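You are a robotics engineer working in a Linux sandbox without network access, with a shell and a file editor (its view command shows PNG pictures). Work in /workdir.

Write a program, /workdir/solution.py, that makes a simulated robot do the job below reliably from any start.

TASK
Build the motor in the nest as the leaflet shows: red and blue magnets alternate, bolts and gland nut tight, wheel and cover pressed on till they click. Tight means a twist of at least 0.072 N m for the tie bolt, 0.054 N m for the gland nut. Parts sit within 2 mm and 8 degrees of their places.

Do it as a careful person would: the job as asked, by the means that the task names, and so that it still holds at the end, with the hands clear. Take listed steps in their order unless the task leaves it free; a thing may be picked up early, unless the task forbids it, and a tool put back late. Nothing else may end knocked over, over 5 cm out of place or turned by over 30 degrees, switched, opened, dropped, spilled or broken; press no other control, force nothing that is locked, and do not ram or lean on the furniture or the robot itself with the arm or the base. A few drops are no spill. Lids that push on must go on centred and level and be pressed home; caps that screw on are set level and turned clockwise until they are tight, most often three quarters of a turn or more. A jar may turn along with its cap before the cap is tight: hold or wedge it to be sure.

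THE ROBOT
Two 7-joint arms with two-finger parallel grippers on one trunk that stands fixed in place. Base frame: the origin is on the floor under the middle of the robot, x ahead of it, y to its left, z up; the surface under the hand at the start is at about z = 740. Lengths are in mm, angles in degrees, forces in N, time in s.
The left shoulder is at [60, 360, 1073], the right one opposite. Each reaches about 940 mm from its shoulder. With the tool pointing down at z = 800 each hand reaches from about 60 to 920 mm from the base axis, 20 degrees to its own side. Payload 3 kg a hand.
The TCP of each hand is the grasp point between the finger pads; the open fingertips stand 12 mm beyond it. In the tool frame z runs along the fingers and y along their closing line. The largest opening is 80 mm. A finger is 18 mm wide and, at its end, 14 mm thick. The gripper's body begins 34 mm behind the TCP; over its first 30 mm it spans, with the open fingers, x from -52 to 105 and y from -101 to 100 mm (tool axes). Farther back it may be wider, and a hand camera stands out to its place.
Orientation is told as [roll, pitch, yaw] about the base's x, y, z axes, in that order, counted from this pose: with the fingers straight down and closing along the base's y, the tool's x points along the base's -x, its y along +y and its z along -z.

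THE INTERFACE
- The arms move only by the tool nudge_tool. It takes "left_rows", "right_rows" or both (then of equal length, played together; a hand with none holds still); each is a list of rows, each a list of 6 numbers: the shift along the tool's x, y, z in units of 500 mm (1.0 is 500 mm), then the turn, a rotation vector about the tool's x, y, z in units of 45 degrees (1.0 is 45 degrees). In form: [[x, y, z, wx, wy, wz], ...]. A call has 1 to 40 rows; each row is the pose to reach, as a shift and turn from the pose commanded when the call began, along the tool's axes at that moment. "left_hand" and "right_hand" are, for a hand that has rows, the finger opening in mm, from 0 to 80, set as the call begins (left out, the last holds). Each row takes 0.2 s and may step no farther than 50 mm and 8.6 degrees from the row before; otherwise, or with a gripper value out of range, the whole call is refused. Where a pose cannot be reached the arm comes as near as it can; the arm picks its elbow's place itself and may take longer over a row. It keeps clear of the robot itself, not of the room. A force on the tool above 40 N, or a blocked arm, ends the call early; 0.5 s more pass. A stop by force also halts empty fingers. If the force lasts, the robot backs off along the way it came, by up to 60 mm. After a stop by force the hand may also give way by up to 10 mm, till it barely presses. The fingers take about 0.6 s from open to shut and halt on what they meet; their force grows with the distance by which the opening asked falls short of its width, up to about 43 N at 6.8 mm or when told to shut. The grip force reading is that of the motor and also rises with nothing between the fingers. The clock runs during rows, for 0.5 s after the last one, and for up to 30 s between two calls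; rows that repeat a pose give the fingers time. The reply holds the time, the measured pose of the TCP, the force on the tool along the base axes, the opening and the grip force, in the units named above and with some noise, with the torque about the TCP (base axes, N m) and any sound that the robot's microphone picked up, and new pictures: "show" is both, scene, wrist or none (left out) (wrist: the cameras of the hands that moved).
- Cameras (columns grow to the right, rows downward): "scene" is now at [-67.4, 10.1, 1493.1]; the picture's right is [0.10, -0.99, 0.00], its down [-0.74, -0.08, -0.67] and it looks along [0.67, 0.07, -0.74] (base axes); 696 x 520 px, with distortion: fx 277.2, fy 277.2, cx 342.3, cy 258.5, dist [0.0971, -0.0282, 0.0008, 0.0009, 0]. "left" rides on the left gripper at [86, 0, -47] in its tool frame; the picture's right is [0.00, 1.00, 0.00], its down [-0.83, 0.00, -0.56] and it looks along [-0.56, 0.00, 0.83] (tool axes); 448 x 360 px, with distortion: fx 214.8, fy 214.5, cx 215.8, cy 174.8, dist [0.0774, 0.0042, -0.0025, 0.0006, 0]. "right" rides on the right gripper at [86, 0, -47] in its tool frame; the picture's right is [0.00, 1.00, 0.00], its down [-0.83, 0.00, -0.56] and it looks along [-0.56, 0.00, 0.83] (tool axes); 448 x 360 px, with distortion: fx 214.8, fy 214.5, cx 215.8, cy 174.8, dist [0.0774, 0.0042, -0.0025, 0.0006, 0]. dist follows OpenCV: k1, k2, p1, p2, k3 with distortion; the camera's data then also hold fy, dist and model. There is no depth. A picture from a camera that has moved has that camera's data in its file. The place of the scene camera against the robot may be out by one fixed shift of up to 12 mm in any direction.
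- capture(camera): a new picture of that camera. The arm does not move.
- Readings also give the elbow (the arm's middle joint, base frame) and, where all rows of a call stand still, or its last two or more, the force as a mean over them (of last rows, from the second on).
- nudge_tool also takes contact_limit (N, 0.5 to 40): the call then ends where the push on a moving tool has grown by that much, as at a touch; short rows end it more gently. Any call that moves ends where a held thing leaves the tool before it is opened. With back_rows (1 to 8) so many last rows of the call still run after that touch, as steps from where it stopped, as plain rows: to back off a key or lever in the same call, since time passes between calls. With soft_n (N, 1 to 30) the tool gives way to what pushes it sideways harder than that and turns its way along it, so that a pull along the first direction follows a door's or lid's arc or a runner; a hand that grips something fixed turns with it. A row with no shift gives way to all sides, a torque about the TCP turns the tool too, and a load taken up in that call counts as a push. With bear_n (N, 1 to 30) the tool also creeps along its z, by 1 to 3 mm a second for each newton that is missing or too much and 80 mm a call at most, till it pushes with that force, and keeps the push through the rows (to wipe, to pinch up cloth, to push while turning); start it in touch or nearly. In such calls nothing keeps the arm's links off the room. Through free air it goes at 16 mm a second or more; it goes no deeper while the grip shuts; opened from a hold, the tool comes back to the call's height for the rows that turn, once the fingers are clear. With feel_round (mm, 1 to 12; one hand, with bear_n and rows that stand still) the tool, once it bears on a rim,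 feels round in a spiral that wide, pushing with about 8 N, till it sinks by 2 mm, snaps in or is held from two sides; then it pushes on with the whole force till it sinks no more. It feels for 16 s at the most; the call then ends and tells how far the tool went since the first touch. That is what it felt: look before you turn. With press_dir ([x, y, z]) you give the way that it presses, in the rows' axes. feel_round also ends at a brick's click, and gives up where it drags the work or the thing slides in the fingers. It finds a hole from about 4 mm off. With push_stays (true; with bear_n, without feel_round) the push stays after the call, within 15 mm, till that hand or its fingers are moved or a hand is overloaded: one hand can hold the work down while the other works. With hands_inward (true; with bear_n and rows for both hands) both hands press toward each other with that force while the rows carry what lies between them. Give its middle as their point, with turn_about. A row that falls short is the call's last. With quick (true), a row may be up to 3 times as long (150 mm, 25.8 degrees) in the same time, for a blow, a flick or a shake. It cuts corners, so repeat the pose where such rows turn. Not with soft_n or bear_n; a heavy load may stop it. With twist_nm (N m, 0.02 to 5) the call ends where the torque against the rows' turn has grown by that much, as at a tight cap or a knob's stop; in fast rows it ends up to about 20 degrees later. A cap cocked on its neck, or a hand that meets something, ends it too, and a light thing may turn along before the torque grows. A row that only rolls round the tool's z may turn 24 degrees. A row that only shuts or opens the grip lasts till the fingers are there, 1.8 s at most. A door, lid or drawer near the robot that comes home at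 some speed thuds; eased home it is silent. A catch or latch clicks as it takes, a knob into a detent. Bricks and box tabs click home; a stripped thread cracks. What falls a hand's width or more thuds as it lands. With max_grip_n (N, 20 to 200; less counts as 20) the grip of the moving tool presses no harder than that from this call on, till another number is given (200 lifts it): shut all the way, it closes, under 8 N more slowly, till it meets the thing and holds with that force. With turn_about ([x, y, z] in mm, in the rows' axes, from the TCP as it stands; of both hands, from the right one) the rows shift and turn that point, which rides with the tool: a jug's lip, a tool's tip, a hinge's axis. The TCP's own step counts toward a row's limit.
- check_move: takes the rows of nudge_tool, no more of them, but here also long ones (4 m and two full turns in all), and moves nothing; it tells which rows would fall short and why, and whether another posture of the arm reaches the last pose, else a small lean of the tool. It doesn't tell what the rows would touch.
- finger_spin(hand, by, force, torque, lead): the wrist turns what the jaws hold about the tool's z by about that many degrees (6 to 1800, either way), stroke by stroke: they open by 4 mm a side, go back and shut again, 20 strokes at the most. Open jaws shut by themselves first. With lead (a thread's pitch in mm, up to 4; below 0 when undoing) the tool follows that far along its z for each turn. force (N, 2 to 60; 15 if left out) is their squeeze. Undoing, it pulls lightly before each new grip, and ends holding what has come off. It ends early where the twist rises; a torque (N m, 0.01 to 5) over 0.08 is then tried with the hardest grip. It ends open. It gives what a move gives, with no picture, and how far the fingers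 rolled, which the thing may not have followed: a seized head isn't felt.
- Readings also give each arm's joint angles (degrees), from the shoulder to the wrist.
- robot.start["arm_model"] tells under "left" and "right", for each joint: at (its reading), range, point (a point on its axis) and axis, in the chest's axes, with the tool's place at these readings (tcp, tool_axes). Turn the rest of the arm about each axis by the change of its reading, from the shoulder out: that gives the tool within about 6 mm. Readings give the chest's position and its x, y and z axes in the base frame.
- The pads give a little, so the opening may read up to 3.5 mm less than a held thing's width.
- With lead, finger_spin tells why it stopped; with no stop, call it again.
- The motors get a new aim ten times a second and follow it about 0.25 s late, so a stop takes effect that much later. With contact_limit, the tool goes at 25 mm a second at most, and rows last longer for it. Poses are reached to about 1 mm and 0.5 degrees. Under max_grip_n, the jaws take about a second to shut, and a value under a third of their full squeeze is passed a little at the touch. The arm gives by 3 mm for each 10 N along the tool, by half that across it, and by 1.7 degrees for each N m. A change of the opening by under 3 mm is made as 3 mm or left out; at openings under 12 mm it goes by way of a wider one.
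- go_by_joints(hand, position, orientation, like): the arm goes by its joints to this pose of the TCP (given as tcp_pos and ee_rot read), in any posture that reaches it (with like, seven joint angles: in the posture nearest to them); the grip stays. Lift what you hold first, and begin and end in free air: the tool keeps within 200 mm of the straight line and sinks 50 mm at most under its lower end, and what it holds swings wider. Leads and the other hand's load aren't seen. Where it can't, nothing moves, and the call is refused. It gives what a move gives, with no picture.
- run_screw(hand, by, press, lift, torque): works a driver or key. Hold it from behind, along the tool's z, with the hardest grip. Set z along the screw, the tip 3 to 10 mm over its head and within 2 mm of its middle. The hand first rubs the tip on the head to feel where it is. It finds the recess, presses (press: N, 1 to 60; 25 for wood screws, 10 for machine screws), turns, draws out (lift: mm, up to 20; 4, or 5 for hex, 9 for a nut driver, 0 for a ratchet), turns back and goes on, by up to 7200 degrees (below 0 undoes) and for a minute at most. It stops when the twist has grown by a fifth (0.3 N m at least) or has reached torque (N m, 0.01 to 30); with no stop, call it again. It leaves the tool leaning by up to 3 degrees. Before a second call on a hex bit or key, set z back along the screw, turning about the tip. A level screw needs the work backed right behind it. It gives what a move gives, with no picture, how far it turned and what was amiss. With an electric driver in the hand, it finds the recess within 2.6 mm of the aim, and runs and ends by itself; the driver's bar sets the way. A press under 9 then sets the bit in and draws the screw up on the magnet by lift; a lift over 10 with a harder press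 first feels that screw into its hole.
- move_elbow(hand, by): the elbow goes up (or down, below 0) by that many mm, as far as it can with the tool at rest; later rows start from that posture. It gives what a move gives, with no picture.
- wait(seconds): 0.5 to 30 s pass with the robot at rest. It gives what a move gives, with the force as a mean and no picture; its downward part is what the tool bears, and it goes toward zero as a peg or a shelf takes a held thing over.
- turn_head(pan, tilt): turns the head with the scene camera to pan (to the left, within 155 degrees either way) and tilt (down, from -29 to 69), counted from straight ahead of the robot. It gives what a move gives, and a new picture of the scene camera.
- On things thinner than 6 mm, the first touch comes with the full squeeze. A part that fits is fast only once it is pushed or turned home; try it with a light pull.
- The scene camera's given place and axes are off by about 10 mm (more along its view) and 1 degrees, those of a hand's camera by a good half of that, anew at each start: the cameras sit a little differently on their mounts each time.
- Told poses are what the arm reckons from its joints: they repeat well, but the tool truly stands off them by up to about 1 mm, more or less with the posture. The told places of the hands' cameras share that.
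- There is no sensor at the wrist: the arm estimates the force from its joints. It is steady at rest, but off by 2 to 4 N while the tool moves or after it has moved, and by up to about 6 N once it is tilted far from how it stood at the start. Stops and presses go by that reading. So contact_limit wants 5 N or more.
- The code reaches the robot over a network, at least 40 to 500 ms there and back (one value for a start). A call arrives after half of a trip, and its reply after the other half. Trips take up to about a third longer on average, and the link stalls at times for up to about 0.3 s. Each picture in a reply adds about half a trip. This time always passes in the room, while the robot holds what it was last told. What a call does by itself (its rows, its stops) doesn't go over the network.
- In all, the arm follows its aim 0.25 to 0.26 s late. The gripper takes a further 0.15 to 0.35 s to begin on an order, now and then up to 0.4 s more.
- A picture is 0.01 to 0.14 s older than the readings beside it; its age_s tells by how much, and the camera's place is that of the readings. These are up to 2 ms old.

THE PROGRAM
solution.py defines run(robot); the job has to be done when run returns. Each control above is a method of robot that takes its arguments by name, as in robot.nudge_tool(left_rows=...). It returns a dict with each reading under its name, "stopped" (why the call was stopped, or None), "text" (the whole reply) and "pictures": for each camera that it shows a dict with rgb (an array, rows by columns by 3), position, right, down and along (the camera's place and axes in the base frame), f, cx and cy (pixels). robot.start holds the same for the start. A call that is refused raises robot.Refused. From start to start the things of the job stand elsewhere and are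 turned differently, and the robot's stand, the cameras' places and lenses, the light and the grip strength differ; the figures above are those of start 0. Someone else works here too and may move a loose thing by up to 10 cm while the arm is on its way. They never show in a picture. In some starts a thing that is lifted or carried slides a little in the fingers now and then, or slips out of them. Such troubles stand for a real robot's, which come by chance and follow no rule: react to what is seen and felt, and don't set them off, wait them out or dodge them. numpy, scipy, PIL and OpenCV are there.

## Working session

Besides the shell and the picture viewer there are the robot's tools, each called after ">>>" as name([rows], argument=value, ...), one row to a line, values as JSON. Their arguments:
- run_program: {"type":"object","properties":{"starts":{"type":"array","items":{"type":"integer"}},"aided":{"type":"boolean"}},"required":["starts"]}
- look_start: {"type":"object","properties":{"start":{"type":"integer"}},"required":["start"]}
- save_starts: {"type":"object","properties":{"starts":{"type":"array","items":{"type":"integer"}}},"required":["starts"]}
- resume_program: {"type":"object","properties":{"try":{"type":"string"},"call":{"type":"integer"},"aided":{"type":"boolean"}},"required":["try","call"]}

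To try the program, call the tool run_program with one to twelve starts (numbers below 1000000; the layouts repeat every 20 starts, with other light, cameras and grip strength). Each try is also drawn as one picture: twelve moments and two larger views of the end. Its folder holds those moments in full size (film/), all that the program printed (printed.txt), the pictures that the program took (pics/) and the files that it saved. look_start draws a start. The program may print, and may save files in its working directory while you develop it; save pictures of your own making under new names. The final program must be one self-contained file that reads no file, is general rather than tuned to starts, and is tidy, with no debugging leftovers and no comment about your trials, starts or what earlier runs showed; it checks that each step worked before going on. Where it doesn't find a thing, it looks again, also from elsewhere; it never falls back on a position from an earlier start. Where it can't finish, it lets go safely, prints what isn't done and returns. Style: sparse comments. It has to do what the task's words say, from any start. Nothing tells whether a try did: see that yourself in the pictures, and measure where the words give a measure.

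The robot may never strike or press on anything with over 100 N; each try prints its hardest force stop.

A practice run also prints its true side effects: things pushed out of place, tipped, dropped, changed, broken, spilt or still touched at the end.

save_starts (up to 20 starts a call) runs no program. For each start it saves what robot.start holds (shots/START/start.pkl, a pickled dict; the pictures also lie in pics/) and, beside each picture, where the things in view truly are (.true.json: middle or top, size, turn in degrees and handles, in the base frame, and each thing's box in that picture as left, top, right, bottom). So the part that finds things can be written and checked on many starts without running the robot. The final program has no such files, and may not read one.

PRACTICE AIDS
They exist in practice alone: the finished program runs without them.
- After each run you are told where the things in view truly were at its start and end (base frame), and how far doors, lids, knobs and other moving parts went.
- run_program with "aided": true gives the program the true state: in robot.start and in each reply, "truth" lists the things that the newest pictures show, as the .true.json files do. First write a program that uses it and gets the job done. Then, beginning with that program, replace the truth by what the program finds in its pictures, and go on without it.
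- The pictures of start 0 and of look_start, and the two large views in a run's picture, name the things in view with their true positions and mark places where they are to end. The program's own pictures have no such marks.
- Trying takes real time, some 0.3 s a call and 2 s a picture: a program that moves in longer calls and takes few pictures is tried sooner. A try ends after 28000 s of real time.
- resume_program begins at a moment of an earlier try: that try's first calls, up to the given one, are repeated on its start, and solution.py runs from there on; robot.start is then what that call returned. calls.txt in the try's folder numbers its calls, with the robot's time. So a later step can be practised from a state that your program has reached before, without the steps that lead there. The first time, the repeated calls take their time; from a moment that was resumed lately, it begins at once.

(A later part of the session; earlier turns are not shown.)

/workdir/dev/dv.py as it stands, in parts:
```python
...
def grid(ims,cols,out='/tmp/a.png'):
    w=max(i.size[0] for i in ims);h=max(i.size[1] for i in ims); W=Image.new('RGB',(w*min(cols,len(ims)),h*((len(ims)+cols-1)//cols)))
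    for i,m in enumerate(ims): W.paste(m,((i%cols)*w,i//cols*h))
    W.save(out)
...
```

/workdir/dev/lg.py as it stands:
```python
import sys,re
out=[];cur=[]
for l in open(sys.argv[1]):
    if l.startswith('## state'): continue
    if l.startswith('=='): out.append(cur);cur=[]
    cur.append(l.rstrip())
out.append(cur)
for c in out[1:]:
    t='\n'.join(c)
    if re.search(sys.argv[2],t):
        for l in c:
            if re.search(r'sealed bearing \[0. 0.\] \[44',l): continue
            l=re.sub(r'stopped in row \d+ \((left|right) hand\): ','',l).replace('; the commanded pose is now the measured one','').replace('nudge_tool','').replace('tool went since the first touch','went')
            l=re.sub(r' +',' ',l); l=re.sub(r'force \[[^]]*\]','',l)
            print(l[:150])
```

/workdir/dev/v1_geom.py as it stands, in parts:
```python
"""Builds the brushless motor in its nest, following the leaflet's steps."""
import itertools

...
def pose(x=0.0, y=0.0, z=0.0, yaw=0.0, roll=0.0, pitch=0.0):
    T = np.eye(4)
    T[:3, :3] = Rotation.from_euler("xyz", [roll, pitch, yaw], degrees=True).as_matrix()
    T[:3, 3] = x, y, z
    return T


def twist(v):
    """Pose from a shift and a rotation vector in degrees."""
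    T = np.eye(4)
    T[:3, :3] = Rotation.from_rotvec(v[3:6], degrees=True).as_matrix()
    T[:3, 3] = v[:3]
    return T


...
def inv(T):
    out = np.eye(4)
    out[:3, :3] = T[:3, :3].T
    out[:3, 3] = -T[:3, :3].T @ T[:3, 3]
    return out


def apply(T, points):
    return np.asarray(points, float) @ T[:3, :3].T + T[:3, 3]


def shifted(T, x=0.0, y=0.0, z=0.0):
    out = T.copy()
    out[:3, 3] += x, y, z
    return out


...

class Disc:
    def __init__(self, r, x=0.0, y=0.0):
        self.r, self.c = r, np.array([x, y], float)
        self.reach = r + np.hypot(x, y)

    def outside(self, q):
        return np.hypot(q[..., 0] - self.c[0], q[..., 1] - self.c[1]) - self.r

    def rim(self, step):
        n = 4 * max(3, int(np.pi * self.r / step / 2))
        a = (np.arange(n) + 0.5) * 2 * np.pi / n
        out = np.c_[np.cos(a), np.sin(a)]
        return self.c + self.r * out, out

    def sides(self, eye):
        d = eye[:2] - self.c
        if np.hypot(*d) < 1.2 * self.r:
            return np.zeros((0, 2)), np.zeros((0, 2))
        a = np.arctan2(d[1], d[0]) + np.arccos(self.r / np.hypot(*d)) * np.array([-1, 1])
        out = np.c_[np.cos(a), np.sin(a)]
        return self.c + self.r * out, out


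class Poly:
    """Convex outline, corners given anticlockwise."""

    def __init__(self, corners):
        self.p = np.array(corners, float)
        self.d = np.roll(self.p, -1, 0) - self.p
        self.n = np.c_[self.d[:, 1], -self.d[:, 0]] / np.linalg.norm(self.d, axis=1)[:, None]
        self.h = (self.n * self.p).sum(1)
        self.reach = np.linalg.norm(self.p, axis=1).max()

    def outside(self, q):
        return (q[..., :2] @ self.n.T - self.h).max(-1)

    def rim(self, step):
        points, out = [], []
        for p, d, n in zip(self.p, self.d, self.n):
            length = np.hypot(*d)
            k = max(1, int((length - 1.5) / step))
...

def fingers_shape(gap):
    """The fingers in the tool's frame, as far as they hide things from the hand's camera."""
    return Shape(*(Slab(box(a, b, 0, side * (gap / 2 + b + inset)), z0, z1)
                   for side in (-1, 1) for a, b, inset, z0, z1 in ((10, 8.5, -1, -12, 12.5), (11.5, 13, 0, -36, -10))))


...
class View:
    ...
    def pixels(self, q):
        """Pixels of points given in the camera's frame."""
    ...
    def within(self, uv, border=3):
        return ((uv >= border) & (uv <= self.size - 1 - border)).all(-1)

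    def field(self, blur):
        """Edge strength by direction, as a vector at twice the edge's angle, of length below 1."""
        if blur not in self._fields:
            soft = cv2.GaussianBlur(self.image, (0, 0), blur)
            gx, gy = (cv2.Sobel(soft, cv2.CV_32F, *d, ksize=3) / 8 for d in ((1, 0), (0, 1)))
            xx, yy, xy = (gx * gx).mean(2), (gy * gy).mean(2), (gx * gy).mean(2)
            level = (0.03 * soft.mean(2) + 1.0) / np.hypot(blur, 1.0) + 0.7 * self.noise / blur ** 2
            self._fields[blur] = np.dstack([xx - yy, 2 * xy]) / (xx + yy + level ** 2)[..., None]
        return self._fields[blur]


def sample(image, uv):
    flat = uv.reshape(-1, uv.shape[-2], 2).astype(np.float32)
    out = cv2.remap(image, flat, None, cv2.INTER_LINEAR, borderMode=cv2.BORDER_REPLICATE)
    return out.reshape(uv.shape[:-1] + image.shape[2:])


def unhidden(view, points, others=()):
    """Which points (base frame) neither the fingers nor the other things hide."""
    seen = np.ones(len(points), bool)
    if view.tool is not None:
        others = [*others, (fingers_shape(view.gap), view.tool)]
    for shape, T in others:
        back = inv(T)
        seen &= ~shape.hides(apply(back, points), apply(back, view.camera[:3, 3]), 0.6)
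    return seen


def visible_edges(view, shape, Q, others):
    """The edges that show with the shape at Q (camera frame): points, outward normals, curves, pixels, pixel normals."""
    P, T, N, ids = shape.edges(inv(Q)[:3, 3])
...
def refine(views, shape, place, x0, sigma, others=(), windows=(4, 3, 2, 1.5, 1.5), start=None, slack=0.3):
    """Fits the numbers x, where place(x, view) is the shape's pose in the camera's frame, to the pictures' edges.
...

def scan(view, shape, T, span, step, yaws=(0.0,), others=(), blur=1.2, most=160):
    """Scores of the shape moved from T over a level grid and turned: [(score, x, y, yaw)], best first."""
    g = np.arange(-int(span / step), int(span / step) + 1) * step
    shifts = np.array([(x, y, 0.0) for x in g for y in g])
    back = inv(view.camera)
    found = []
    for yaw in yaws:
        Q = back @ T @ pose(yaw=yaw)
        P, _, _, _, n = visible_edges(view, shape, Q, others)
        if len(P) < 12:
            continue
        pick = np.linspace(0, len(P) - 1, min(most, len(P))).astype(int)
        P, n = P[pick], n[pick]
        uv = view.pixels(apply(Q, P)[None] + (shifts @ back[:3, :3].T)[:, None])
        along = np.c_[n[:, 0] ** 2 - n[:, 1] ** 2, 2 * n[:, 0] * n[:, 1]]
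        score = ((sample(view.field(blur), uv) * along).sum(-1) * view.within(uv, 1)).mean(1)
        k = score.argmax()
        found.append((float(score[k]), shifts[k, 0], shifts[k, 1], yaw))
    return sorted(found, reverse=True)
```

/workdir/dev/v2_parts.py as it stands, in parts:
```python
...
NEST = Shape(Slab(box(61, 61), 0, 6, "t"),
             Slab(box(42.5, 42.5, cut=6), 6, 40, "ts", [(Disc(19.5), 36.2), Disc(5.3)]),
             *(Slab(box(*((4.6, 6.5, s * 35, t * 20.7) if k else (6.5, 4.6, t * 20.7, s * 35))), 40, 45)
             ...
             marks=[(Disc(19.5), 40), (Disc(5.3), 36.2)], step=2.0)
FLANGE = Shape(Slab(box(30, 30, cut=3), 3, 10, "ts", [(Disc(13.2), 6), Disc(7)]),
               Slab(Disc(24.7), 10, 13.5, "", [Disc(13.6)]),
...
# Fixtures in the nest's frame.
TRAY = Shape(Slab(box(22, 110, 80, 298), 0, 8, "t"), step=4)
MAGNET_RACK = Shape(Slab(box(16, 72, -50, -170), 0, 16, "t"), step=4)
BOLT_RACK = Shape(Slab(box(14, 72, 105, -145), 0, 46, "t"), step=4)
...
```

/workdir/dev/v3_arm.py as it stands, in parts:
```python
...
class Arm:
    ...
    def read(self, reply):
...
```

```bash
cd /workdir; python3 dev/lg.py runs/015_start36/printed.txt '== bolt [234]' | grep -v "force\|\[ 47. 117\|cost" | awk 'NR<=44' | cut -c1-120; echo; echo ------56; python3 dev/lg.py runs/015_start56/printed.txt 'felt' | grep -v "\[59. 8\|\[ 47. 117\|cost\|after" | cut -c1-110 | head -64
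```

```text
== bolt 2
 hover seen [-0.06 1.07 0.69 0.72 -0.78 -0. ] 0.67 gap 7.8 
 [187 ] touch
 down [ 0.51 0.13 63.17] 
 truth tie bolt [-26. 23.] [110. 180.] yaw -75.0 tilt 2
 [188 ] the right went: [1.7, 3.6, -4.8]
 felt 17.4 [ 2.21 4.23 57.57] 
 truth tie bolt [-27. 28.] [107. 178.] yaw -76.0 tilt 7
 [189 ] touch
 down [ 2.01 3.83 56.67] 
 truth tie bolt [-28. 28.] [106. 177.] yaw -77.0 tilt 8
 [190 ] the right went: [-8.2, 1.8, -4.6]
 felt 20.8 [-7.09 5.23 0.07] 
 after [-0.08 0.01 -0.74 0. ] 0.38
== bolt 3
 hover seen [-0.29 0.56 0.61 0.54 -1.11 0.01] 0.7 gap 7.7 
 [200 ] touch
 down [-1.06 -0.65 63.9 ] 
 truth tie bolt [-26. -25.] [110. 180.] yaw -75.0 tilt 2
 [201 ] the right went: [3.0, 0.6, -3.8]
 felt 17.4 [ 2.34 0.25 60. ] 
 truth tie bolt [-26. -27.] [106. 177.] yaw -75.0 tilt 11
 [202 ] touch
 down [ 1.64 -1.35 5. ] 
 after [-0.24 0.28 -3.23 -0. ] 0.16
== bolt 4
 hover seen [-0.44 0.52 1.04 0.13 -0.18 0. ] 0.72 gap 7.8 
 [212 ] touch
 down [ 0.64 0.4 62.6 ] 
 truth tie bolt [ 23. -23.] [110. 180.] yaw -105.0 tilt 1
 [213 ] the right went: [0.8, -0.7, -3.5]
 felt 17.4 [ 1.94 0.2 59. ] 
 truth tie bolt [ 24. -23.] [110. 180.] yaw -104.0 tilt 2
 [214 ] touch
 down [ 2.24 -0.4 58.9 ] 
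 truth tie bolt [ 24. -24.] [110. 180.] yaw -105.0 tilt 3
 [215 ] the right went: [-0.5, -0.1, -1.4]
 felt 17.4 [ 1.64 -0.1 57.6 ] 
 truth tie bolt [ 23. -24.] [110. 180.] yaw -106.0 tilt 3
 [216 ] touch
 down [ 1.44 0.1 57.6 ] 
 truth tie bolt [ 23. -24.] [110. 180.] yaw -106.0 tilt 3
 [217 ] the right went: [-0.9, -1.4, 0.0]
 felt 17.5 [ 0.74 -1.6 57.6 ] 

------56
== blue magnet 1
 hover seen [-0.51 -0.04 0.43 0. -0.94 -0.06] 0.75 gap 11.2 
 [67 ] touch
 down [ 0.06 -1.3 29.77] 
 truth blue magnet [12. -2.] [ 89. 119.] yaw 180.0 tilt 1
 [68 ] the right went: [-0.8, 2.2, -20.3] | it sank and bears again, or is held from two sides
 felt 5.1 [0.06 1.4 9.37] 
 truth blue magnet [11. 1.] [68. 98.] yaw 180.0 tilt 2
== balance ring
 hover seen [-0.07 0.26 -0.2 0.03 -0.53 0. ] 0.57 gap 15.0 
 [110 ] touch
 down [ 1.48 0.74 29.81] 
 truth balance ring [1. 1.] [119. 127.] yaw -115.0 tilt 0
 [111 ] the left went: [0.7, -1.8, -29.9] | it sank and bears again, or is held from two sides
 felt 9.7 [ 2.78 -1.76 -0.19] 
 truth balance ring [ 2. -1.] [89. 97.] yaw -115.0 tilt 1
 truth balance ring [ 1. -1.] [89. 97.] yaw -115.0 tilt 0
== bolt 1
 hover seen [-0.27 0.38 1. 0.01 -1.79 -0. ] 0.72 gap 7.7 
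 [169 ] touch
 down [-0.19 -1.28 63.34] 
 truth tie bolt [23. 21.] [110. 180.] yaw -75.0 tilt 0
 [170 ] the right went: [-0.6, -1.6, 0.1]
 felt 17.3 [-0.89 -2.68 63.54] 
 truth tie bolt [23. 21.] [110. 180.] yaw -76.0 tilt 1
 [171 ] touch
 down [-1.19 -2.58 63.54] 
 truth tie bolt [23. 21.] [110. 180.] yaw -76.0 tilt 1
 [172 ] the right went: [-0.7, -1.3, 0.0]
 felt 17.3 [-1.69 -4.18 63.34] 
 truth tie bolt [22. 19.] [110. 180.] yaw -76.0 tilt 1
 [173 ] touch
 down [-2.69 -4.68 63.44] 
 truth tie bolt [22. 19.] [110. 180.] yaw -76.0 tilt 1
 [174 ] the right went: [0.1, -1.1, 0.0]
 felt 17.1 [-1.89 -5.48 63.34] 
 truth tie bolt [22. 18.] [110. 180.] yaw -78.0 tilt 1
 [176 ] heard: thud
== bolt 2
 hover seen [-1.05 0.03 0.69 -0.55 -2.65 -0.01] 0.68 gap 8.0 
 [184 ] touch
 down [ 0.19 -0.13 10.08] 
 truth tie bolt [-24. 23.] [ 57. 127.] yaw -75.0 tilt 0
 [185 ] the right went: [-0.6, -0.6, -0.1]
 felt 17.2 [-0.11 -0.53 9.58] 
 truth tie bolt [-24. 23.] [ 56. 126.] yaw -75.0 tilt 0
 [186 ] touch
 down [-0.01 -0.53 9.78] 
 truth tie bolt [-24. 22.] [ 56. 126.] yaw -75.0 tilt 0
 [187 ] the right went: [-0.3, 1.3, -0.1]
 felt 17.0 [-0.21 0.57 9.68] 
 truth tie bolt [-24. 24.] [ 55. 125.] yaw -73.0 tilt 0
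 [188 ] touch
 down [0.09 0.97 9.78] 
 truth tie bolt [-24. 24.] [ 55. 125.] yaw -75.0 tilt 0
 [189 ] the right went: [0.3, -0.9, -0.2]
 felt 17.3 [0.49 0.17 9.48] 
 truth tie bolt [-23. 23.] [ 54. 124.] yaw -74.0 tilt 0
== bolt 3
 hover seen [-0.21 0.42 0.57 -0.52 -1.68 -0.02] 0.62 gap 7.7 
 [199 ] touch
 down [ 0.55 2.05 63.85] 
 truth tie bolt [-24. -21.] [110. 180.] yaw -75.0 tilt 1
 [200 ] the right went: [-0.4, -1.1, 0.1]
```

```bash
cd /workdir/dev
mkdir -p old; cp v*.py x1.py old/
python3 - <<'E'
s=open('v1_geom.py').read()
a=s.index('class Disc:'); b=s.index('def fingers_shape')
s=s[:a]+'''class Disc:
    def __init__(self, r, x=0.0, y=0.0):
        self.r, self.c = r, np.array([x, y], float)
        a = np.arange(20) * np.pi / 10
        self.p = self.c + r * np.c_[np.cos(a), np.sin(a)]

    def outside(self, q):
        return np.hypot(q[..., 0] - self.c[0], q[..., 1] - self.c[1]) - self.r

    def rim(self, step):
        n = 4 * max(3, int(np.pi * self.r / step / 2))
        a = (np.arange(n) + 0.5) * 2 * np.pi / n
        out = np.c_[np.cos(a), np.sin(a)]
        return self.c + self.r * out, out

    def sides(self, eye):
        d = eye[:2] - self.c
        if np.hypot(*d) < 1.2 * self.r:
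            return np.zeros((0, 2)), np.zeros((0, 2))
        a = np.arctan2(d[1], d[0]) + np.arccos(self.r / np.hypot(*d)) * np.array([-1, 1])
        out = np.c_[np.cos(a), np.sin(a)]
        return self.c + self.r * out, out


class Poly:
    """Convex outline, corners given anticlockwise."""

    def __init__(self, corners):
        self.p = np.array(corners, float)
        self.d = np.roll(self.p, -1, 0) - self.p
        self.n = np.c_[self.d[:, 1], -self.d[:, 0]] / np.linalg.norm(self.d, axis=1)[:, None]
        self.h = (self.n * self.p).sum(1)
        self.c = self.p.mean(0)
        self.r = np.linalg.norm(self.p - self.c, axis=1).max()

    def outside(self, q):
        return (q[..., :2] @ self.n.T - self.h).max(-1)

    def rim(self, step):
        points, out = [], []
        for p, d, n in zip(self.p, self.d, self.n):
            length = np.hypot(*d)
            k = max(1, int((length - 1.5) / step))
            along = 0.5 + (np.arange(k) - (k - 1) / 2) * step / length
            points.append(p + along[:, None] * d)
            out.append(np.tile(n, (k, 1)))
        return np.vstack(points), np.vstack(out)

    def sides(self, eye):
        front = self.n @ eye[:2] > self.h
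        edge = front != np.roll(front, 1)
        out = self.n + np.roll(self.n, 1, 0)
        return self.p[edge], (out / np.linalg.norm(out, axis=1)[:, None])[edge]


def box(a, b, x=0.0, y=0.0, cut=0.0):
    """Rectangle of half sizes a, b, its corners cut by that much."""
    if not cut:
        return Poly([(x + a, y - b), (x + a, y + b), (x - a, y + b), (x - a, y - b)])
    quarter = [(a, b - cut), (a - cut, b)]
    half = quarter + [(-u, v) for u, v in quarter[::-1]]
    return Poly(np.array(half + [(-u, -v) for u, v in half]) + (x, y))


def hull(points):
    return Poly(cv2.convexHull(np.round(points[:, :2], 1).astype(np.float32))[:, 0])


class Slab:
    """An upright prism. show: its edges worth matching (top, sides, bottom, holes' rims above and under)."""

    def __init__(self, outline, z0, z1, show="", holes=()):
        self.outline, self.z0, self.z1, self.show = outline, z0, z1, show
        self.holes = [h if isinstance(h, tuple) else (h, z0 - 1, z1 + 1) for h in holes]
        self.points = np.array([(x, y, z) for z in (z0, z1) for x, y in outline.p])

    def distance(self, q):
        return np.maximum(self.outline.outside(q), np.maximum(self.z0 - q[..., 2], q[..., 2] - self.z1))

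    def hides(self, points, eye, grow):
        ray = eye - points + 1e-6
        offset, flat = points[:, :2] - self.outline.c, (ray[:, :2] ** 2).sum(1)
        middle = -(offset * ray[:, :2]).sum(1) / flat
        half = np.sqrt(np.maximum(middle ** 2 - ((offset ** 2).sum(1) - (self.outline.r + grow) ** 2) / flat, 0))
        levels = (np.array([self.z0 + 0.1, self.z1 - 0.1]) - points[:, 2:]) / ray[:, 2:]
        near = np.maximum(np.maximum(levels.min(1), middle - half), 0.003)
        far = np.minimum(np.minimum(levels.max(1), middle + half), 1.0)
        hidden = far > near
        if hidden.any():
            t = near[hidden, None] + (far - near)[hidden, None] * np.linspace(0.01, 0.99, 11)
            q = points[hidden, None] + t[..., None] * ray[hidden, None]
            inside = self.outline.outside(q) < grow
            for hole, low, high in self.holes:
                inside &= ~((hole.outside(q) < -grow) & (q[..., 2] >= low) & (q[..., 2] <= high))
            hidden[hidden] = inside.any(1)
        return hidden


class Shape:
    """A thing made of slabs, with further marks (outline, z) on its faces."""

    def __init__(self, *slabs, marks=(), step=1.2):
        self.slabs, self.step = slabs, step
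        rims = list(marks)
        for s in slabs:
            rims += [(s.outline, z) for key, z in (("t", s.z1), ("b", s.z0)) if key in s.show]
            rims += [(h[0], z) for key, z in (("h", s.z1), ("u", s.z0)) if key in s.show for h in s.holes
                     if h[1] < z < h[2]]
        self.rims = []
        for outline, z in rims:
            p, out = outline.rim(step)
            zero = np.zeros(len(p))
            self.rims.append((np.c_[p, zero + z], np.c_[-out[:, 1], out[:, 0], zero], np.c_[out, zero]))
        self.points = np.vstack([s.points for s in slabs])
        self.height = self.points[:, 2].max()
        self.middle = (self.points.min(0) + self.points.max(0)) / 2
        self.radius = np.linalg.norm(self.points - self.middle, axis=1).max()

    def distance(self, q):
        return np.min([s.distance(q) for s in self.slabs], 0)

    def hides(self, points, eye, grow):
        return np.any([s.hides(points, eye, grow) for s in self.slabs], 0)

    def edges(self, eye):
        """Points, tangents, outward normals and curve numbers of the edges seen from eye."""
        curves = list(self.rims)
        for s in self.slabs:
            if "s" in s.show:
                p, out = s.outline.sides(eye)
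                z = np.arange(s.z0 + 1, s.z1 - 0.5, 1.5 * self.step)
                n = len(p) * len(z)
                curves.append((np.c_[np.repeat(p, len(z), 0), np.tile(z, len(p))], np.tile([0, 0, 1.0], (n, 1)),
                               np.c_[np.repeat(out, len(z), 0), np.zeros(n)]))
        ids = np.concatenate([np.full(len(c[0]), i) for i, c in enumerate(curves)])
        P, T, N = (np.vstack([c[k] for c in curves]) for k in range(3))
        seen = ~self.hides(P, eye, -0.25)
        return P[seen], T[seen], N[seen], ids[seen]


'''+s[b:]
s=s.replace('def fingers_shape(gap):','@functools.lru_cache(None)\ndef fingers_shape(gap):').replace('import itertools','import functools\nimport itertools')
s=s.replace('(fingers_shape(view.gap), view.tool)','(fingers_shape(round(view.gap)), view.tool)')
s=s.replace('''    def field(self, blur):''','''    def outline(self, things, grow=0):
        """Mask of the pixels that these (shape, pose) cover, grown by that many pixels."""
        mask = np.zeros(self.rgb.shape[:2], np.uint8)
        for shape, T in things:
            for slab in shape.slabs:
                q = apply(inv(self.camera) @ T, np.vstack([slab.points, (slab.points + np.roll(slab.points, 1, 0)) / 2]))
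                if (q[:, 2] > 5).sum() > 2:
                    uv = np.round(8 * self.pixels(q[q[:, 2] > 5])).astype(np.int32)
                    cv2.fillConvexPoly(mask, cv2.convexHull(uv), 1, shift=3)
        brush = np.ones((2 * abs(grow) + 1,) * 2, np.uint8)
        return (cv2.dilate if grow > 0 else cv2.erode)(mask, brush) > 0

    def field(self, blur):''')
s=s.replace('''        back = inv(T)
        seen &= ~shape.hides(apply(back, points), apply(back, view.camera[:3, 3]), 0.6)
''','''        back = inv(T)
        q, eye = apply(back, points), apply(back, view.camera[:3, 3])
        ray = (q - eye) / np.linalg.norm(q - eye, axis=1)[:, None]
        near = np.linalg.norm(np.cross(shape.middle - eye, ray), axis=1) < shape.radius + 1
        if near.any():
            seen[near] &= ~shape.hides(q[near], eye, 0.6)
''')
a=s.index('def scan(')
s=s[:a]+'''def lattice(span, step, heights=(0.0,)):
    g = np.arange(-int(span / step), int(span / step) + 1) * step
    return np.array([(x, y, z) for x in g for y in g for z in heights], float)


def scan(views, shape, poses, shifts, others=(), blur=1.2, most=140):
    """For each pose the shift at which the shape's edges match the pictures best: [(score, pose)], best first."""
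    found = []
    for T in poses:
        total, weight = 0.0, 1e-6
        for view in views:
            back = inv(view.camera)
            P, _, _, _, n = visible_edges(view, shape, back @ T, others)
            if len(P) < 12:
                continue
            pick = np.linspace(0, len(P) - 1, min(most, len(P))).astype(int)
            uv = view.pixels(apply(back @ T, P[pick])[None] + (shifts @ back[:3, :3].T)[:, None])
            along = np.c_[n[pick, 0] ** 2 - n[pick, 1] ** 2, 2 * n[pick, 0] * n[pick, 1]]
            total = total + len(P) * ((sample(view.field(blur), uv) * along).sum(-1) * view.within(uv, 1)).mean(1)
            weight += len(P)
        found.append((float(np.max(total) / weight), shifted(T, *shifts[np.argmax(total)])))
    return sorted(found, key=lambda f: -f[0])


def settle(views, shape, T, sigma, others=(), **options):
    """The shape's pose near T as the pictures show it; sigma is the doubt in shift and turn about its middle."""
    middle = pose(*apply(T, shape.middle))
    moved = lambda x: middle @ twist(x) @ inv(middle) @ T
    fit = refine(views, shape, lambda x, view: inv(view.camera) @ moved(x), np.zeros(6), sigma, others, **options)
    fit.pose = moved(fit.x)
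    return fit
'''
open('v1_geom.py','w').write(s)

s=open('v2_parts.py').read()
s=s.replace('[(Disc(19.5), 36.2), Disc(5.3)]','[(Disc(19.5), 36.2, 41), Disc(5.3)]').replace('[(Disc(13.2), 6), Disc(7)]','[(Disc(13.2), 6, 11), Disc(7)]')
s=s.replace('TRAY = Shape(Slab(box(22, 110, 80, 298), 0, 8, "t"), step=4)','''TRAY = Shape(Slab(box(22, 110, 80, 298), 0, 8, "t"),
             *(Slab(Disc(r, 80, y), 8, z) for y in (211, 269, 327, 385) for r, z in ((8, 16.8), (4.4, 24))), step=4)''')
open('v2_parts.py','w').write(s)
E
python3 - <<'E'
from dv import *
import glob
ims=[]
for run,ns in (('015_start56',(251,252)),('015_start116',(45,46)),('013_start76',(106,107)),('013_start96',(129,))):
    for n in ns:
        d=pickle.load(open(f'../runs/{run}/view_{n:04d}.pkl','rb')); ims.append(Image.fromarray(d['rgb']).rotate(180))
fs=sorted(glob.glob('../runs/015_start36/view_*.pkl'))
for f in fs[-2:]:
    d=pickle.load(open(f,'rb')); ims.append(Image.fromarray(d['rgb']).rotate(180).crop((112,60,336,240)).resize((448,360),Image.BICUBIC))
grid(ims,3)
E
```

```text
(no output)
```

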